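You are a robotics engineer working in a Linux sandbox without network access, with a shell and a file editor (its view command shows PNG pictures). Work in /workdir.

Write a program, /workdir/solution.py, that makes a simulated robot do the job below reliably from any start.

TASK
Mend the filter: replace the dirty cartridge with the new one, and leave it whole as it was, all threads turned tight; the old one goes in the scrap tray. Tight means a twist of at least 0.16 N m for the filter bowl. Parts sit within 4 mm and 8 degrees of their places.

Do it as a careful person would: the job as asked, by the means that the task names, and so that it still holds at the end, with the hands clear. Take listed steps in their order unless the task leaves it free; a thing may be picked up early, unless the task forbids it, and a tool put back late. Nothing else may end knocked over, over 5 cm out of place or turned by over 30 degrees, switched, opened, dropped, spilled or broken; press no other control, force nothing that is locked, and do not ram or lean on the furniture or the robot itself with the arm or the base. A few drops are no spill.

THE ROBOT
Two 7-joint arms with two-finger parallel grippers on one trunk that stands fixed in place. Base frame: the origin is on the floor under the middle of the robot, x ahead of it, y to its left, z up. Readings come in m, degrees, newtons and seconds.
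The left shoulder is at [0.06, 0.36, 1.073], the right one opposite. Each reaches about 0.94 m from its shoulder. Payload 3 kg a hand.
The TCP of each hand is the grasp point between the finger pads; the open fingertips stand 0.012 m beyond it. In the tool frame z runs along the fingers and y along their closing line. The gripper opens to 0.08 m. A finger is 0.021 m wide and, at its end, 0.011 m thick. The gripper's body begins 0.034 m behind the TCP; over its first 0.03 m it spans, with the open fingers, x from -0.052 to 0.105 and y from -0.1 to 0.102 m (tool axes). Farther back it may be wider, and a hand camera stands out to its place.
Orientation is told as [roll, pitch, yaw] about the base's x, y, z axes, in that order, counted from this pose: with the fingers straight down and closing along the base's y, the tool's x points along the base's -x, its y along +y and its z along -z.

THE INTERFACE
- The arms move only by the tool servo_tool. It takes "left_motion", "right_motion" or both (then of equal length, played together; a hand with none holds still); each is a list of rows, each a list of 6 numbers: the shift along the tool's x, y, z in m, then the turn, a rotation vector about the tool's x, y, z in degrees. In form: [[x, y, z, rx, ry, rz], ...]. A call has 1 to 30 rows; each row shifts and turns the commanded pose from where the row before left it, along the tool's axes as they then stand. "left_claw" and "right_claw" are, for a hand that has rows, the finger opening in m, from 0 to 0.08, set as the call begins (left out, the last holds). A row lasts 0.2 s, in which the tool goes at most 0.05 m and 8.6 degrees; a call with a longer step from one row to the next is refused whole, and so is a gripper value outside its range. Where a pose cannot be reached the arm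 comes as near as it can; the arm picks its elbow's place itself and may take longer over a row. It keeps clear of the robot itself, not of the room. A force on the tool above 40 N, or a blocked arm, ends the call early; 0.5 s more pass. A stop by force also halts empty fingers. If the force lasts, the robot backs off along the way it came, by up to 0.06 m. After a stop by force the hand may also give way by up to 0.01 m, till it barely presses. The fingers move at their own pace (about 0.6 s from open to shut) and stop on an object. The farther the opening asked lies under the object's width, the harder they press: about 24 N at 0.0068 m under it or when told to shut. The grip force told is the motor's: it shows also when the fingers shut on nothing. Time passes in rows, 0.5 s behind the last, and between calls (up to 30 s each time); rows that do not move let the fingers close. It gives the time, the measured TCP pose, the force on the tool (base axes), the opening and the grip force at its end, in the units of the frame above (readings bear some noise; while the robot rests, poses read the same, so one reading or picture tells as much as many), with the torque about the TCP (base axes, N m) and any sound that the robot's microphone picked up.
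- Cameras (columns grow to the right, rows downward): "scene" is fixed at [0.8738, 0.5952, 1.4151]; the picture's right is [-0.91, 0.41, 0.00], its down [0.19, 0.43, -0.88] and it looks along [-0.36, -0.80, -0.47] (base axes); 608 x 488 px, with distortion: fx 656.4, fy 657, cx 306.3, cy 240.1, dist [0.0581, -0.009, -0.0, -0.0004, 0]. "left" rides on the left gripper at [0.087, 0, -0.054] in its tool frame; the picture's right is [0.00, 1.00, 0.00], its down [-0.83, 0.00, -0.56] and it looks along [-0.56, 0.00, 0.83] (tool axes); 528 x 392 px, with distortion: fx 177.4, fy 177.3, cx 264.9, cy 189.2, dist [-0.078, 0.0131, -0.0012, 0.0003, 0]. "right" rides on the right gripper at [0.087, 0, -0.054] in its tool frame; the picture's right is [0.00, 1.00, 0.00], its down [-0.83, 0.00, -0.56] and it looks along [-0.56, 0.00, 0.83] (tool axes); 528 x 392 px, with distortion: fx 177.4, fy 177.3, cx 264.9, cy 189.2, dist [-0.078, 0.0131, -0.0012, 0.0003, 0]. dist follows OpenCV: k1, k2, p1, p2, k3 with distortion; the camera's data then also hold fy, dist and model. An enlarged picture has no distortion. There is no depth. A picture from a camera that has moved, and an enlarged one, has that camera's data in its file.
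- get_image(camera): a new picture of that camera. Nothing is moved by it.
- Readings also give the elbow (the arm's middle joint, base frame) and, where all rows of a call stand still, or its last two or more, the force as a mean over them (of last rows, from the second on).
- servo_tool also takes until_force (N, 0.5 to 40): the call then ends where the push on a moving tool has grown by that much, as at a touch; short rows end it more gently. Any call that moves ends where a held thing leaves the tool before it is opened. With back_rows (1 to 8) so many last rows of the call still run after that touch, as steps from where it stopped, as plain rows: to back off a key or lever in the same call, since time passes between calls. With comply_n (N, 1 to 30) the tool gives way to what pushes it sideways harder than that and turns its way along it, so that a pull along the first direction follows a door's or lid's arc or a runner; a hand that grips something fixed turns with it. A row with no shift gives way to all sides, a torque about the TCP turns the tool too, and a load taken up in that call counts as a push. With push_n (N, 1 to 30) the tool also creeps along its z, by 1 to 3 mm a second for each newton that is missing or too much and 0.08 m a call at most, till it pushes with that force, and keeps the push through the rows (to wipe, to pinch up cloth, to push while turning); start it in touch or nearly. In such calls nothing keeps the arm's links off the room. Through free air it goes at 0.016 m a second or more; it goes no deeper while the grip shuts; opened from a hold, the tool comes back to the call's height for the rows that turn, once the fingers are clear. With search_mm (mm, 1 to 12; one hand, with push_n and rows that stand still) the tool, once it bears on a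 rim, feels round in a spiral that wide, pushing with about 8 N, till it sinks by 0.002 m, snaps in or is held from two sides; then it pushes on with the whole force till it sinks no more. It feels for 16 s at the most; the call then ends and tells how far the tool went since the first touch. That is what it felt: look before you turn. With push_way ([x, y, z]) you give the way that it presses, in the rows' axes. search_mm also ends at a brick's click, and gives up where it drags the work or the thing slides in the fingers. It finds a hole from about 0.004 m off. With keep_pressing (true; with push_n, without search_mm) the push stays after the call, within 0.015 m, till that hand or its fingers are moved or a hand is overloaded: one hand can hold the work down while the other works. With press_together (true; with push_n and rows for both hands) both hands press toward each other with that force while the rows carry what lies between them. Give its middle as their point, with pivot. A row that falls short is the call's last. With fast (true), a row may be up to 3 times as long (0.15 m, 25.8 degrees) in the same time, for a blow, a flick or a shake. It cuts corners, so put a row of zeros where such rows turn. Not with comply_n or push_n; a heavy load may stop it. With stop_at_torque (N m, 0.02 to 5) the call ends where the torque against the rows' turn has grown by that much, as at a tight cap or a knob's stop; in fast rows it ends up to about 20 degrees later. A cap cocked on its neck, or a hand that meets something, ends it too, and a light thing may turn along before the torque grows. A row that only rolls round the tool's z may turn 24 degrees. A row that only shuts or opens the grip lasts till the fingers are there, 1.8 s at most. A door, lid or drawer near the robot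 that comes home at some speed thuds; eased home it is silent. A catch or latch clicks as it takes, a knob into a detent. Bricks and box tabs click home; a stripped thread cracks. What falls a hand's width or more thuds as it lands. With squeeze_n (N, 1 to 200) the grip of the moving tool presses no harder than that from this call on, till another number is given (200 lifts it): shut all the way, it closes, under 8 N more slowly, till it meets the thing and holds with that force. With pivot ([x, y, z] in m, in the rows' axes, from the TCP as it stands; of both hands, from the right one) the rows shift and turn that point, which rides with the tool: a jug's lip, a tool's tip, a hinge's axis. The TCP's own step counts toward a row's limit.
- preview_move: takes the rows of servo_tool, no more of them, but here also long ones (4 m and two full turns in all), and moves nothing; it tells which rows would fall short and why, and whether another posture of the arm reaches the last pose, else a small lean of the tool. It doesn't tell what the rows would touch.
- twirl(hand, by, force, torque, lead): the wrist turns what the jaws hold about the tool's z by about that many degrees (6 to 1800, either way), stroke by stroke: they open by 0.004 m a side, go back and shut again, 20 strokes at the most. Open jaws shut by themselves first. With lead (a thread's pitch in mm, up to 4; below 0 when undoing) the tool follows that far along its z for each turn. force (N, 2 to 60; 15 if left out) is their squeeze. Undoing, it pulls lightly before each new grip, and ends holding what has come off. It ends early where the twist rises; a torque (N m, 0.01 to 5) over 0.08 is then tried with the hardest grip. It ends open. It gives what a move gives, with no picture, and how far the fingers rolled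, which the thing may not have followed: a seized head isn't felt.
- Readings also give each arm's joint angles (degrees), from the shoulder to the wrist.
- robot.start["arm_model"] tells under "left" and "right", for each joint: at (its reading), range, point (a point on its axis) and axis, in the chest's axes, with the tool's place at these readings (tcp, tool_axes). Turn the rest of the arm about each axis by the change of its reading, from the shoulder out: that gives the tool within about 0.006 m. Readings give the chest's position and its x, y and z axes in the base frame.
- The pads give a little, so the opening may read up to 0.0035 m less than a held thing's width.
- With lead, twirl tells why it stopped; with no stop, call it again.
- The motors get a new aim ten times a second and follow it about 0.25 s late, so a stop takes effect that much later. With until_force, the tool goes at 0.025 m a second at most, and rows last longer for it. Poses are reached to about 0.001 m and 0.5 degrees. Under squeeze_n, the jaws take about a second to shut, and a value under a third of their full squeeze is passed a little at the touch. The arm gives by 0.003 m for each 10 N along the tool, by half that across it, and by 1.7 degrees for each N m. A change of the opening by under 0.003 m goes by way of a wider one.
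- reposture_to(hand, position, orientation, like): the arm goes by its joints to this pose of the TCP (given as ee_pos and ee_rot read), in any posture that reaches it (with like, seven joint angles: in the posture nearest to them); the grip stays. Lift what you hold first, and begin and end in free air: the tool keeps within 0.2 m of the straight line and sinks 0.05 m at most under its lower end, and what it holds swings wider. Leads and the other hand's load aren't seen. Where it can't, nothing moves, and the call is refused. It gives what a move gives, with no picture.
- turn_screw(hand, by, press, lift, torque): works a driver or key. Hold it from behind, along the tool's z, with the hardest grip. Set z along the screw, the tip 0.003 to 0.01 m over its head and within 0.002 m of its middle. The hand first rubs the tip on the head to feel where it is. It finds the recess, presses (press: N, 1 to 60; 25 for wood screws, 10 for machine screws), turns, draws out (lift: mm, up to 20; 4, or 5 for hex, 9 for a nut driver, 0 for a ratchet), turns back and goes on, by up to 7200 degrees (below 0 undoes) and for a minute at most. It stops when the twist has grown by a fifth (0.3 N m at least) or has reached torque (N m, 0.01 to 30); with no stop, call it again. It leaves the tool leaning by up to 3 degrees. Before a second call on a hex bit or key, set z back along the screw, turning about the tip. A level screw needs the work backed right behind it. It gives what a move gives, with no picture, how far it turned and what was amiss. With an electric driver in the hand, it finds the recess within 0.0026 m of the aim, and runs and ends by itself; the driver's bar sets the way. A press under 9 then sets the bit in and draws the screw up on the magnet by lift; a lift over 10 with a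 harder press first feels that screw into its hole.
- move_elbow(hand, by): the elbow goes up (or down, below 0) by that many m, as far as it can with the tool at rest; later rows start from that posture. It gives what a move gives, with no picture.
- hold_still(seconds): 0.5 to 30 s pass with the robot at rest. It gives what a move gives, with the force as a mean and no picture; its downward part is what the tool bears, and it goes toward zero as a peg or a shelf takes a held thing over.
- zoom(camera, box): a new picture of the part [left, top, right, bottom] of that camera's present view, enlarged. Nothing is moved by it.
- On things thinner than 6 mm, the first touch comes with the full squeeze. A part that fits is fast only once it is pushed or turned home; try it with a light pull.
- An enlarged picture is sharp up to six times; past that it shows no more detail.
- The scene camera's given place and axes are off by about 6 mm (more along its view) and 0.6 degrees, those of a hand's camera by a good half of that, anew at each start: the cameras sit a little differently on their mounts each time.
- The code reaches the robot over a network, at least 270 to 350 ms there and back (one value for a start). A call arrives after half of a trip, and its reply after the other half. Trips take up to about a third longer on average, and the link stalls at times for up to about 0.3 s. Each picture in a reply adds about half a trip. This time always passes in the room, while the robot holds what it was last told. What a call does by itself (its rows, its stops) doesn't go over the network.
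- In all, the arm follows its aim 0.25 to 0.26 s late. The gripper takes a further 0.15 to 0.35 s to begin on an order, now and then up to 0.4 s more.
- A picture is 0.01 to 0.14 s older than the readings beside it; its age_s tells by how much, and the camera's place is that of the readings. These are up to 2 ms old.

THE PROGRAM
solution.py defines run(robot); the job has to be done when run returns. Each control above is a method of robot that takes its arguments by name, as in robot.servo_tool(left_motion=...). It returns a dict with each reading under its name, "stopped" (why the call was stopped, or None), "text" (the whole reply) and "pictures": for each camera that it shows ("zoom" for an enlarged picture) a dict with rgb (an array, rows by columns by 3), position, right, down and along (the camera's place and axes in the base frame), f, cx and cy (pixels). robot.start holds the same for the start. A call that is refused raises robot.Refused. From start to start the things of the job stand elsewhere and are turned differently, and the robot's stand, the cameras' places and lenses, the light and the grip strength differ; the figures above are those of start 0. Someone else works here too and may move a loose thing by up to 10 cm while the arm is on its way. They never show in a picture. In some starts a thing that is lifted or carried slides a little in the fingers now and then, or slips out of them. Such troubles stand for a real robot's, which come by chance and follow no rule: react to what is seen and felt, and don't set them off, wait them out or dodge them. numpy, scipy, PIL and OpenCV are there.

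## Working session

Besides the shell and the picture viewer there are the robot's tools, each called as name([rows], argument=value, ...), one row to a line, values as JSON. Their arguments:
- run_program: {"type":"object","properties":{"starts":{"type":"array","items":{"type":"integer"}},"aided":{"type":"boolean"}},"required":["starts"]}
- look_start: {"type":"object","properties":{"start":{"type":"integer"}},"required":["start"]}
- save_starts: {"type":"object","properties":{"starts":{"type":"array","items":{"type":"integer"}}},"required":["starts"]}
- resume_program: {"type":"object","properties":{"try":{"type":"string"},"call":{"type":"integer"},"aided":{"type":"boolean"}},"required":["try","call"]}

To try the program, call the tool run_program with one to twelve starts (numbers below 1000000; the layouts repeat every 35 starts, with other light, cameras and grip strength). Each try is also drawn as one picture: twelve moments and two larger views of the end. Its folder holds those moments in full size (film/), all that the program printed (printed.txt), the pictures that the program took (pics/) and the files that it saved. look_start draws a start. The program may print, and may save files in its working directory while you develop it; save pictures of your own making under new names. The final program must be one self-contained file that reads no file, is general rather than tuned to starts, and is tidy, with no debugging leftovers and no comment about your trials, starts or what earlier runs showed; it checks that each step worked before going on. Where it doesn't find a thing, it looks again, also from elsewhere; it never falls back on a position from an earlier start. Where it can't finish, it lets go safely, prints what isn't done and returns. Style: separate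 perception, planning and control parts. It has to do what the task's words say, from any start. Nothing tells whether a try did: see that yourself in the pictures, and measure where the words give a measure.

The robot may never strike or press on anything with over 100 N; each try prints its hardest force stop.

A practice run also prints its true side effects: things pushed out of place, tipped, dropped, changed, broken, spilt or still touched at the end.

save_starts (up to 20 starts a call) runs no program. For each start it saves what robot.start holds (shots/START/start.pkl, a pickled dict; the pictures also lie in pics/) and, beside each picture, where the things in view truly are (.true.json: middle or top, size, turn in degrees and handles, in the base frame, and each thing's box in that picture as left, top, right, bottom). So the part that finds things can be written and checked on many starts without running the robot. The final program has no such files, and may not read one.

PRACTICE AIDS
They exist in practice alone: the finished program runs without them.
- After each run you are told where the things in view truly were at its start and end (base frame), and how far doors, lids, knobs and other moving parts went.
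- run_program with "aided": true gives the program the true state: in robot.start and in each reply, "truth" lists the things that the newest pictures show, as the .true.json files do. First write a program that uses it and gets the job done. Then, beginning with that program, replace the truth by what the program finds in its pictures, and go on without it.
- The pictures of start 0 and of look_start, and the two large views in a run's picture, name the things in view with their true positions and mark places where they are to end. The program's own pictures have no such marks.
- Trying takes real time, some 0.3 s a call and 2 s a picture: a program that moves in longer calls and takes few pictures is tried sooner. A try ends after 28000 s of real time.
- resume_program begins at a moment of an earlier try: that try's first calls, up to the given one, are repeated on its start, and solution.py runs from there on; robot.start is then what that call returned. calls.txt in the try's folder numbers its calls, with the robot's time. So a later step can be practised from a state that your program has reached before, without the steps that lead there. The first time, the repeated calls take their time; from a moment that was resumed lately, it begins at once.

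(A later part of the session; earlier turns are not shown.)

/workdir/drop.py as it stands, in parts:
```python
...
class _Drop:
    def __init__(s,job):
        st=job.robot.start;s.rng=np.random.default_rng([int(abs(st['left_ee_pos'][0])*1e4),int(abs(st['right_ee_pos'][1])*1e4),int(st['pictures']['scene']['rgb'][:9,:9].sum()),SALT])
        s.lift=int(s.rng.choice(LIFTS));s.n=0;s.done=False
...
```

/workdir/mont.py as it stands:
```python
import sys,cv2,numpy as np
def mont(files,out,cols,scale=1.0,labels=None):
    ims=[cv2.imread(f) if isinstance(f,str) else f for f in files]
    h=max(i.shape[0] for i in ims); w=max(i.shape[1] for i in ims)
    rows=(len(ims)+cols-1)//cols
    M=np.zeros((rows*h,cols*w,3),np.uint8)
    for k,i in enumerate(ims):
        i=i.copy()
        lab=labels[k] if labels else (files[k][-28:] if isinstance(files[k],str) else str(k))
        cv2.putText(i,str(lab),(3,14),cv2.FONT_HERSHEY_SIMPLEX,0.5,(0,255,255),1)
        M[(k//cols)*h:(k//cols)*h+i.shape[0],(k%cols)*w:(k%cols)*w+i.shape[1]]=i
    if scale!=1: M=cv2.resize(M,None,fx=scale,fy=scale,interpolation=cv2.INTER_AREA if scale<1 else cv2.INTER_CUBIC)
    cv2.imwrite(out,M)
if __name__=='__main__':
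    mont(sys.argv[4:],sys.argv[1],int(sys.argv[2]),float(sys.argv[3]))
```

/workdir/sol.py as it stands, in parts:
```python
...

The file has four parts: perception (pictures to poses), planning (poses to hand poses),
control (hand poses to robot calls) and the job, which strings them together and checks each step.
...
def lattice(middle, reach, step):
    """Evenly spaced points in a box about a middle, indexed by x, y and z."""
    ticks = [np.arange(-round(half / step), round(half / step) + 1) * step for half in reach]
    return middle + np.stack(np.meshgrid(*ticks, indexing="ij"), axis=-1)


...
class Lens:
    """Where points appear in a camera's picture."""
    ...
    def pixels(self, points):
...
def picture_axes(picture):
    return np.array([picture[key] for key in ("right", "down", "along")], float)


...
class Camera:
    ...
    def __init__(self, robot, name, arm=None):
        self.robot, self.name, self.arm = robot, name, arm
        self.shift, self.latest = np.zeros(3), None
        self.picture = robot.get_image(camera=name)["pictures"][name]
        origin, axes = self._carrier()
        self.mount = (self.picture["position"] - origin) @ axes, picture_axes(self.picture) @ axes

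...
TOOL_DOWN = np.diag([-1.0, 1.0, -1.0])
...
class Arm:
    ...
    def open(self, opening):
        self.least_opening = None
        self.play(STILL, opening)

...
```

```bash
cd /workdir && for s in 4 0 1 2 3 8 15 17 28; do echo "== $s"; grep -A60 DROP runs/015_start$s/log.txt | grep -E "DROP|PRINT|>>|search|TEXT" | head -11 | cut -c1-200; done
```

```text
== 4
[98 198] DROP new cartridge H([604.1   5.3 969.4] yaw 75 lean [ 6.5 34.1]) 0.46219637409995795
[100 203] PRINT Setback: dropped on purpose.
[100 203] >> make_safe  filter[707  62 880]t0y-54 dirty [539 -73 876]t0y134 cartri[613  -5 872]t0y-78
[101 204] >> review [bowl,dirty cartridge,new cartridge] filter[707  62 880]t0y-54 dirty [539 -73 876]t0y134 cartri[613  -5 872]t0y-78
[109 208]    search new cartridge -> P([613.5  -4.8 872. ] tilt 0.3 hd 86 s 1.00)  
[109 208] >> seat_new  filter[707  62 880]t0y-54 dirty [539 -73 876]t0y134 cartri[613  -5 872]t0y-78
[138 264] >> put_on_bowl  filter[707  62 880]t0y-54 dirty [539 -73 876]t0y134 cartri[689 -66 910]t0y-78
[166 308] >> tighten_bowl  filter[690 -65 914]t0y-55 dirty [539 -73 876]t0y134 cartri[689 -66 910]t0y-78
== 0
[99 196] DROP new cartridge H([570.3  35.4 966.5] yaw 90 lean [16.8  1.9]) 0.0
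[100 198]      TEXT servo_tool ['heard: thud']
[101 199] PRINT Setback: dropped on purpose.
[101 199] >> make_safe  filter[717  55 880]t0y80 dirty [593 -86 876]t0y-45 cartri[570  60 872]t0y18
[102 200] >> review [bowl,dirty cartridge,new cartridge] filter[717  55 880]t0y80 dirty [593 -86 876]t0y-45 cartri[570  60 872]t0y18
[110 204]    search new cartridge -> P([570.7  59.6 871.2] tilt 0.2 hd 86 s 1.00)  
[110 204] >> seat_new  filter[717  55 880]t0y80 dirty [593 -86 876]t0y-45 cartri[570  60 872]t0y18
[140 264] >> put_on_bowl  filter[717  55 880]t0y80 dirty [593 -86 876]t0y-45 cartri[740 -65 910]t0y18
[169 308] >> tighten_bowl  filter[740 -65 914]t0y84 dirty [593 -86 876]t0y-45 cartri[740 -65 910]t0y18
== 1
[71 158] DROP dirty cartridge H([639.7 -15.4 967.6] yaw 210 lean [-17.6  12.2]) 0.0
[73 163] PRINT Setback: dropped on purpose.
[73 163] >> make_safe  filter[656 115 880]t0y-25 dirty [ 606 -122  865]t90y153 cartri[434 100 872]t0y-12
[74 164] >> review [bowl,dirty cartridge,new cartridge] filter[656 115 880]t0y-25 dirty [ 606 -122  865]t90y153 cartri[434 100 872]t0y-12
[85 171]    search dirty cartridge -> P([ 604.7 -121.6  866.7] tilt 88.7 hd -118 s 0.97)  
[85 171] >> scrap_old  filter[656 115 880]t0y-25 dirty [ 606 -122  865]t90y153 cartri[434 100 872]t0y-12
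[103 228] >> seat_new  filter[656 115 880]t0y-25 dirty [491 -56 869]t90y167 cartri[434 100 872]t0y-12
[130 275] >> put_on_bowl  filter[656 115 880]t0y-25 dirty [491 -56 869]t90y167 cartri[640 -15 910]t0y-13
== 2
[76 162] DROP dirty cartridge H([ 739.9 -115.6  970.4] yaw 90 lean [-21.6 -20. ]) 0.0
[78 166] PRINT Setback: dropped on purpose.
[78 166] >> make_safe  filter[572   7 880]t0y-130 dirty [ 817 -213  865]t90y-158 cartri[661 -12 872]t0y18
[79 167] >> review [bowl,dirty cartridge,new cartridge] filter[572   7 880]t0y-130 dirty [ 817 -213  865]t90y-158 cartri[661 -12 872]t0y18
[92 171]    search dirty cartridge -> P([ 816.9 -212.4  866.4] tilt 89.4 hd -69 s 0.99)  
[92 171] >> scrap_old  filter[572   7 880]t0y-130 dirty [ 817 -213  865]t90y-158 cartri[661 -12 872]t0y18
[112 232] >> seat_new  filter[572   7 880]t0y-130 dirty [ 599 -128  869]t90y-84 cartri[661 -12 872]t0y18
[136 275] >> put_on_bowl  filter[572   7 880]t0y-130 dirty [ 599 -128  869]t90y-84 cartri[ 740 -115  910]t0y18
== 3
[70 163] DROP dirty cartridge H([640.4  34.9 968.9] yaw 60 lean [-17.3  -3.1]) 0.0
[72 167] PRINT Setback: dropped on purpose.
[72 167] >> make_safe  filter[490 146 880]t0y-25 dirty [669 -56 865]t90y-163 cartri[602 -36 872]t0y-176
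[73 169] >> review [bowl,dirty cartridge,new cartridge] filter[490 146 880]t0y-25 dirty [669 -56 865]t90y-163 cartri[602 -36 872]t0y-176
[82 172]    search dirty cartridge -> P([668.9 -56.1 864.6] tilt 89.3 hd -73 s 1.00)  
[82 172] >> scrap_old  filter[490 146 880]t0y-25 dirty [669 -56 865]t90y-163 cartri[602 -36 872]t0y-176
[101 227] >> seat_new  filter[490 146 880]t0y-25 dirty [475   7 869]t90y-103 cartri[602 -36 872]t0y-176
[126 269] >> put_on_bowl  filter[490 146 880]t0y-25 dirty [475   7 869]t90y-103 cartri[640  36 910]t0y-177
== 8
[52 129] DROP bowl H([588.  164.1 998.3] yaw 25 lean [10. -4.]) 0.9005837204262496
[53 130]      TEXT servo_tool ['heard: thud']
[54 132] PRINT Setback: dropped on purpose.
[54 132] >> make_safe  filter[605 202 880]t0y-72 dirty [740  85 910]t0y-90 cartri[668 171 872]t0y73
[55 133] >> review [bowl,dirty cartridge,new cartridge] filter[605 202 880]t0y-72 dirty [740  85 910]t0y-90 cartri[668 171 872]t0y73
[63 135]    search bowl -> P([603.6 202.2 881.2] tilt 0.1 hd 42 s 0.97)  
[63 135] >> scrap_old  filter[605 202 880]t0y-72 dirty [740  85 910]t0y-90 cartri[668 171 872]t0y73
[91 180] >> seat_new  filter[605 202 880]t0y-72 dirty [633  14 876]t0y-150 cartri[668 171 872]t0y73
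[98 195] PRINT Setback: the hand met something on its way down.
[98 195] >> make_safe  filter[605 202 880]t0y-72 dirty [633  14 876]t0y-150 cartri[668 171 872]t0y73
[100 198] >> review [bowl,dirty cartridge,new cartridge] filter[605 202 880]t0y-72 dirty [633  14 876]t0y-150 cartri[668 171 872]t0y73
== 15
[54 127] DROP bowl H([676.7   4.7 996.7] yaw 160 lean [-18.1   7.8]) 0.6697752591369996
[55 129]      TEXT servo_tool ['heard: thud']
[56 131] PRINT Setback: dropped on purpose.
[56 131] >> make_safe  filter[667  24 880]t0y-67 dirty [790 -65 910]t0y-90 cartri[716  71 872]t0y-25
[57 132]      TEXT servo_tool ['right hand out of reach, approached as far as the arm can: row 3 (row 3: the arm is stretched; short by 0.018 m and 0.0 degrees)']
[57 132] PRINT Setback: the arm fell short of its aim.
[57 132] >> make_safe  filter[667  24 880]t0y-67 dirty [790 -65 910]t0y-90 cartri[716  71 872]t0y-25
[58 133]      TEXT servo_tool ['right hand out of reach, approached as far as the arm can: row 1 (row 1: the arm is stretched; short by 0.015 m and 0.0 degrees)']
[59 134]      TEXT servo_tool ['right hand out of reach, approached as far as the arm can: row 1 (row 1: the arm is stretched; short by 0.008 m and 0.0 degrees)']
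[60 136] >> review [bowl,dirty cartridge,new cartridge] filter[667  24 880]t0y-67 dirty [790 -65 910]t0y-90 cartri[716  71 872]t0y-25
[68 142]    search bowl -> P([667.8  24.9 878.5] tilt 0.3 hd 134 s 0.98)  
== 17
[116 243] DROP bowl H([645.  -70.7 996.1] yaw -45 lean [29.8 -4.4]) 0.6518735152032441
[118 247] PRINT Setback: dropped on purpose.
[118 247] >> make_safe  filter[678 133 876]t92y61 dirty [ 503 -132  876]t0y-105 cartri[ 640 -115  910]t0y41
[119 249] >> review [bowl,dirty cartridge,new cartridge] filter[678 133 876]t92y61 dirty [ 503 -132  876]t0y-105 cartri[ 640 -115  910]t0y41
[131 252]    search bowl -> P([680.  137.2 872.4] tilt 91.9 hd -30 s 0.91)  
[131 252] >> stand_up bowl filter[678 133 876]t92y61 dirty [ 503 -132  876]t0y-105 cartri[ 640 -115  910]t0y41
[131 252] PRINT Setback: the hand can't get at the fallen bowl.
[131 252] >> make_safe  filter[678 133 876]t92y61 dirty [ 503 -132  876]t0y-105 cartri[ 640 -115  910]t0y41
[132 279] >> review [bowl,dirty cartridge,new cartridge] filter[678 133 876]t92y61 dirty [ 503 -132  876]t0y-105 cartri[ 640 -115  910]t0y41
[137 280] >> stand_up bowl filter[678 133 876]t92y61 dirty [ 503 -132  876]t0y-105 cartri[ 640 -115  910]t0y41
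[137 280] PRINT Setback: the hand can't get at the fallen bowl.
== 28
[98 209] DROP new cartridge H([712.4  16.9 969.9] yaw -60 lean [ 5.9 -3.3]) 0.0
[99 212]      TEXT servo_tool ['heard: thud']
[100 213] PRINT Setback: dropped on purpose.
[100 213] >> make_safe  filter[546 190 880]t0y-29 dirty [520  46 876]t0y-120 cartri[749  40 865]t90y139
[101 214] >> review [bowl,dirty cartridge,new cartridge] filter[546 190 880]t0y-29 dirty [520  46 876]t0y-120 cartri[749  40 865]t90y139
[112 217]    search new cartridge -> P([749.   38.7 865.4] tilt 89.5 hd 50 s 0.93)  
[112 217] >> stand_up new cartridge filter[546 190 880]t0y-29 dirty [520  46 876]t0y-120 cartri[749  40 865]t90y139
[119 260] PRINT Setback: the hand met something on its way down.
[119 260] >> make_safe  filter[546 190 880]t0y-29 dirty [520  46 876]t0y-120 cartri[749  40 865]t90y139
[121 263] >> review [bowl,dirty cartridge,new cartridge] filter[546 190 880]t0y-29 dirty [520  46 876]t0y-120 cartri[749  40 865]t90y139
[126 268] >> stand_up new cartridge filter[546 190 880]t0y-29 dirty [520  46 876]t0y-120 cartri[749  40 865]t90y139
```

```bash
cd /workdir && grep -A75 DROP runs/015_start28/log.txt | grep -E "settle|feel|TEXT|free_spots|stand_up" | cut -c1-220 | head -24; echo; sed -n '/>> scrap_old/,/>> review/p' runs/015_start8/log.txt | cut -c1-230 | head -32; ls runs/015_start28/pics | sed -n '100,140p' | grep png | tr '\n' ' '
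```

```text
[99 212]      TEXT servo_tool ['heard: thud']
[112 217] >> stand_up new cartridge filter[546 190 880]t0y-29 dirty [520  46 876]t0y-120 cartri[749  40 865]t90y139
[112 217]    free_spots [0.749  0.0387 0.8654] -> [[0.634  0.1968 0.8512],[0.706  0.2128 0.8512],[ 0.73   -0.0272  0.8512]]  
[118 256]    settle H([752.6  43.3 946.2] yaw -130 lean [-16.8  14.2]) -> None  H([752.6  43.9 946.4] yaw -130 lean [-16.8  14. ]) op 0.0593
[119 260]    feel -0.0767 -> True  H([754.5  44.5 891.2] yaw -130 lean [-16.7  14.1]) op 0.0593
[126 268] >> stand_up new cartridge filter[546 190 880]t0y-29 dirty [520  46 876]t0y-120 cartri[749  40 865]t90y139
[126 268]    free_spots [0.7491 0.0386 0.8651] -> [[0.634  0.1968 0.8512],[0.706  0.2128 0.8512],[ 0.73   -0.0272  0.8512]]  
[130 281]    settle H([746.8  36.  946.9] yaw 49 lean [ 16.7 -14.3]) -> None  H([746.4  35.9 946. ] yaw 49 lean [ 16.6 -14.3]) op 0.0591
[131 285]    feel -0.0763 -> True  H([746.6  35.5 894.5] yaw 49 lean [ 16.6 -14.3]) op 0.0591
[138 290] >> stand_up new cartridge filter[546 190 880]t0y-29 dirty [520  46 876]t0y-120 cartri[749  40 865]t90y139
[138 290]    free_spots [0.7485 0.0396 0.8651] -> [[0.634  0.1968 0.8512],[0.706  0.2128 0.8512],[ 0.73   -0.0272  0.8512]]  
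[144 310]    settle H([745.3  35.  948.9] yaw -130 lean [ 32.  -27.2]) -> None  H([745.5  34.6 948.4] yaw -130 lean [ 32.1 -27.1]) op 0.059
[145 313]    feel -0.0788 -> True  H([745.9  35.4 895.5] yaw -130 lean [ 32.2 -27. ]) op 0.0588
[152 321] >> stand_up new cartridge filter[546 190 880]t0y-29 dirty [520  46 876]t0y-120 cartri[749  40 865]t90y139
[152 321]    free_spots [0.7491 0.0385 0.8651] -> [[0.634  0.1968 0.8512],[0.706  0.2128 0.8512],[ 0.73   -0.0272  0.8512]]  
[159 341]    settle H([752.8  43.3 946.3] yaw -130 lean [-16.7  14.3]) -> None  H([752.7  43.5 947.4] yaw -130 lean [-16.7  14.5]) op 0.0588
[160 344]    feel -0.0777 -> True  H([753.3  42.9 891.2] yaw -130 lean [-16.7  14.5]) op 0.059
[167 352] >> stand_up new cartridge filter[546 190 880]t0y-29 dirty [520  46 876]t0y-120 cartri[749  40 865]t90y139
[167 352]    free_spots [0.749  0.0389 0.8654] -> [[0.634  0.1968 0.8512],[0.706  0.2128 0.8512],[ 0.73   -0.0272  0.8512]]  
[174 368]    settle H([746.4  35.6 943.9] yaw 50 lean [ 16.7 -14.3]) -> None  H([746.5  35.3 944. ] yaw 49 lean [ 16.7 -14.3]) op 0.059
[175 372]    feel -0.0737 -> True  H([746.9  35.8 894.5] yaw 49 lean [ 16.8 -14.2]) op 0.059
[182 377] >> stand_up new cartridge filter[546 190 880]t0y-29 dirty [520  46 876]t0y-120 cartri[749  40 865]t90y139

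[63 135] >> scrap_old  filter[605 202 880]t0y-72 dirty [740  85 910]t0y-90 cartri[668 171 872]t0y73
[64 135]    first_reachable [H([740.3  86.  917. ] yaw 0 lean [-0. -0.]),H([740.3  86.  917. ] yaw -15 lean [-0. -0.]),H([740.3  86.  917. ] yaw 15 lean [-0. -0.]),H([740.3  86.  917. ] yaw -30 lean [-0. -0.])..18] -> H([740.3  86
[66 147]    match_near View CART P([740.2  86.  911. ] tilt 0.5 hd -1 s 1.00) [0.016 0.016 0.016] -> P([740.7  84.9 912.1] tilt 0.5 hd -7 s 0.99) filter[605 202 880]t0y-72 dirty [740  85 910]t0y-90 cartri[668 171 872]t0y73 
[68 152]    settle H([740.7  84.9 962.4] yaw 0 lean [-0. -0.]) -> None  H([740.4  84.6 962.5] yaw -0 lean [-0.1 -0.4]) op 0.0591
[69 154]    feel -0.0444 -> False  H([741.4  86.2 919.6] yaw -0 lean [-0.  -0.4]) op 0.0591
[70 154]    match_near View CART P([740.7  84.9 912.1] tilt 0.5 hd -7 s 0.99) [0.008 0.008 0.008] -> P([740.2  84.7 911.1] tilt 0.8 hd -11 s 0.99) filter[605 202 880]t0y-72 dirty [740  85 910]t0y-90 cartri[668 171 872]t0y73 
[71 157]    settle H([740.7  84.9 918.1] yaw 0 lean [-0. -0.]) -> None  H([741.   84.5 917.7] yaw -0 lean [-0.3  0.3]) op 0.0591
[72 159]    close_on CART -> None  H([740.8  84.3 918.7] yaw -0 lean [-0.3  0.3]) op 0.0299
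[74 161]    match_near View CART P([739.1  83.8 941.6] tilt 0.5 hd -19 s 0.99) [0.006 0.006 0.016] -> P([738.7  83.6 950.7] tilt 0.8 hd 8 s 1.00) filter[605 202 880]t0y-72 dirty [739  84 950]t0y-90 cartri[668 171 872]t0y73 
[75 161]    first_reachable [H([605.4  34.  884.2] yaw -30 lean [-0.3 -0.4]),H([605.3  34.2 884.2] yaw -0 lean [-0.1 -0.5]),H([605.1  34.4 884.2] yaw 30 lean [ 0.2 -0.5]),H([605.2  34.3 884.2] yaw 15 lean [ 0.1 -0.5])..18] -> H([6
[77 166]    find_tray View [0.7399 0.085  0.8507] -> Tray([0.62  0.026 0.855] [0.068 0.068] True)  
[78 166]    first_reachable [H([620.4  26.  884.2] yaw -30 lean [-0.3 -0.4]),H([620.2  26.4 884.2] yaw 30 lean [ 0.2 -0.5]),H([620.4  26.2 884.2] yaw -15 lean [-0.2 -0.5]),H([620.3  26.4 884.2] yaw 15 lean [ 0.1 -0.5])..18] -> H([
[80 168]    find_tray View [0.7399 0.085  0.8507] -> Tray([0.603 0.034 0.855] [0.059 0.049] True)  
[81 168]    first_reachable [H([603.4  34.  884.2] yaw -30 lean [-0.3 -0.4]),H([603.3  34.1 884.2] yaw -15 lean [-0.2 -0.5]),H([603.1  34.4 884.2] yaw 30 lean [ 0.2 -0.5]),H([603.3  34.2 884.2] yaw 0 lean [-0.1 -0.5])..18] -> H([6
[83 170]    find_tray View [0.7399 0.085  0.8507] -> Tray([0.633 0.015 0.855] [0.078 0.079] True)  
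[84 170]    first_reachable [H([633.3  14.8 884.2] yaw -60 lean [-0.5 -0.2]),H([633.2  14.7 884.2] yaw -75 lean [-0.5 -0.1]),H([633.1  14.6 884.2] yaw -90 lean [-0.5  0.1]),H([633.3  14.9 884.2] yaw -45 lean [-0.4 -0.3])..18] -> H
[86 172]    find_tray View [0.7399 0.085  0.8507] -> Tray([0.605 0.036 0.855] [0.059 0.049] True)  
[88 177]    feel -0.0420 -> True  H([633.   13.7 885.1] yaw -60 lean [-0.3 -0.2]) op 0.0299
[91 180]    match_near View CART P([632.6  14.  877.6] tilt 0.1 hd -96 s 1.00) [0.012 0.012 0.012] -> P([632.7  14.1 876.7] tilt 0.4 hd -92 s 1.00) filter[605 202 880]t0y-72 dirty [633  14 876]t0y-150 cartri[668 171 872]t0y73 
[91 180] >> seat_new  filter[605 202 880]t0y-72 dirty [633  14 876]t0y-150 cartri[668 171 872]t0y73
[92 180]    first_reachable [H([666.7 171.3 879.5] yaw -150 lean [-0. -0.]),H([666.7 171.3 879.5] yaw 30 lean [-0. -0.]),H([666.7 171.3 879.5] yaw 15 lean [-0. -0.]),H([666.7 171.3 879.5] yaw -165 lean [-0. -0.])..18] -> H([666.7 
[94 186]    match_near View CART P([666.7 171.3 873.5] tilt 0.3 hd 24 s 0.97) [0.016 0.016 0.016] -> P([668.  170.8 872.8] tilt 0.4 hd -159 s 0.98) filter[605 202 880]t0y-72 dirty [633  14 876]t0y-150 cartri[668 171 872]t0y73 
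[97 191]    settle H([668.1 170.8 940.3] yaw -150 lean [-0. -0.]) -> None  H([667.7 171.1 939.6] yaw -150 lean [-0.   0.2]) op 0.0588
[98 195]    feel -0.0608 -> True  H([668.3 171.4 884.3] yaw -150 lean [0.1 0.3]) op 0.0588
[98 195] PRINT Setback: the hand met something on its way down.
[98 195] >> make_safe  filter[605 202 880]t0y-72 dirty [633  14 876]t0y-150 cartri[668 171 872]t0y73
[100 198] >> review [bowl,dirty cartridge,new cartridge] filter[605 202 880]t0y-72 dirty [633  14 876]t0y-150 cartri[668 171 872]t0y73
181_zoom.png 183_zoom.png 186_zoom.png 196_left.png 197_zoom.png 198_zoom.png 199_zoom.png 202_zoom.png 212_left.png 213_zoom.png 214_zoom.png 215_zoom.png 219_zoom.png 227_left.png 228_zoom.png 229_zoom.png 230_zoom.png 233_zoom.png 240_left.png 241_zoom.png 242_zoom.png 
```

```bash
cd /workdir && python - <<'E'
from mont import mont
import glob
f=lambda r,n:sorted(glob.glob(f'runs/{r}/film/*.png'))[n]
def first(r,after,kind):
    for p in sorted(glob.glob(f'runs/{r}/pics/*.png')):
        n=int(p.split('/')[-1].split('_')[0])
        if n>=after and any(k in p.split('/')[-1] for k in kind): return p
import cv2
ims=[f('015_start28',5),f('015_start28',7),first('015_start28',125,['left','right']),f('015_start17',8),first('015_start17',140,['left','right']),'runs/015_start17/tablemap.png']
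mont(ims,'v/m.png',3,0.9)
E
```

```text
(no output)
```

View /workdir/v/m.png

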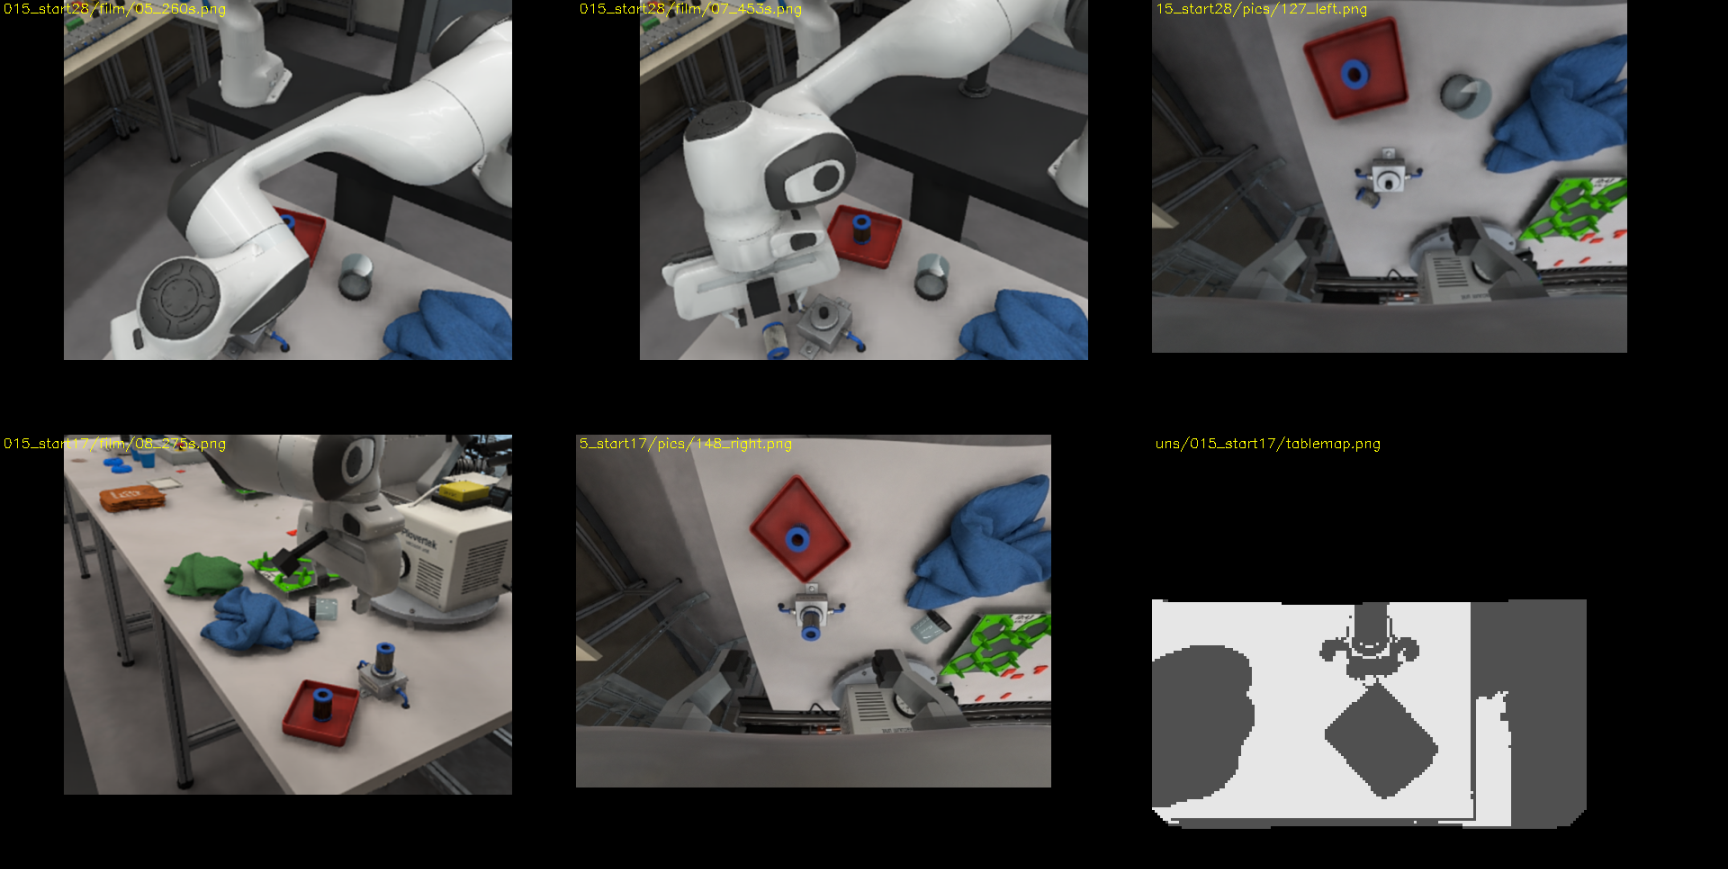

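```bash
cd /workdir && cat > t_fing.py <<'E'
from sol import *
import json
from mont import mont
def load(p):
    j=json.load(open(p.replace('.png','.json')));j['rgb']=cv2.imread(p)[...,::-1];return j
pic=load('start0/pics/000_right.png');pic=load('shots/0/pics/000_right.png') if False else pic
import pickle
st=pickle.load(open('shots/3/start.pkl','rb'));pic=st['pictures']['right']
L=Lens(pic,np.array(pic['position']),picture_axes(pic))
ys=np.arange(-0.11,0.11,0.00025);zs=np.arange(0.025,-0.045,-0.00025)
Y,Z=np.meshgrid(ys,zs);P=np.stack([np.full_like(Y,0.0105),Y,Z],-1)@TOOL_DOWN.T+st['right_ee_pos']
px=L.pixels(P).astype(np.float32);im=cv2.remap(pic['rgb'][...,::-1].copy(),px[...,0],px[...,1],cv2.INTER_CUBIC)
im=cv2.resize(im,None,fx=1.6,fy=1.6)
for y in range(-100,101,20): cv2.line(im,(int((y+110)*6.4),0),(int((y+110)*6.4),im.shape[0]),(0,255,0),1);cv2.putText(im,str(y),(int((y+110)*6.4)+2,12),0,0.4,(0,0,255))
for z in range(-40,21,10): cv2.line(im,(0,int((25-z)*6.4)),(im.shape[1],int((25-z)*6.4)),(0,255,0),1);cv2.putText(im,str(z),(2,int((25-z)*6.4)-2),0,0.4,(0,0,255))
# block from above
pic=load('runs/015_start28/pics/127_left.png');L=Lens(pic,np.array(pic['position']),picture_axes(pic))
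out=[]
for h in (0.03,0.003):
    g=lattice(np.array([0.69,0.085,0.85+h]),(0.09,0.09,0),0.00025)[:,:,0];px=L.pixels(g).astype(np.float32)
    b=cv2.remap(pic['rgb'][...,::-1].copy(),px[...,0],px[...,1],cv2.INTER_CUBIC)
    for k in range(-80,81,20): cv2.line(b,((k+90)*4,0),((k+90)*4,720),(0,255,0),1);cv2.line(b,(0,(k+90)*4),(720,(k+90)*4),(0,255,0),1)
    out.append(b[:704,:704])
cv2.imwrite('v/m.png',np.vstack([im[:,:1408],np.hstack(out)]))
E
python t_fing.py
```

```text
(no output)
```

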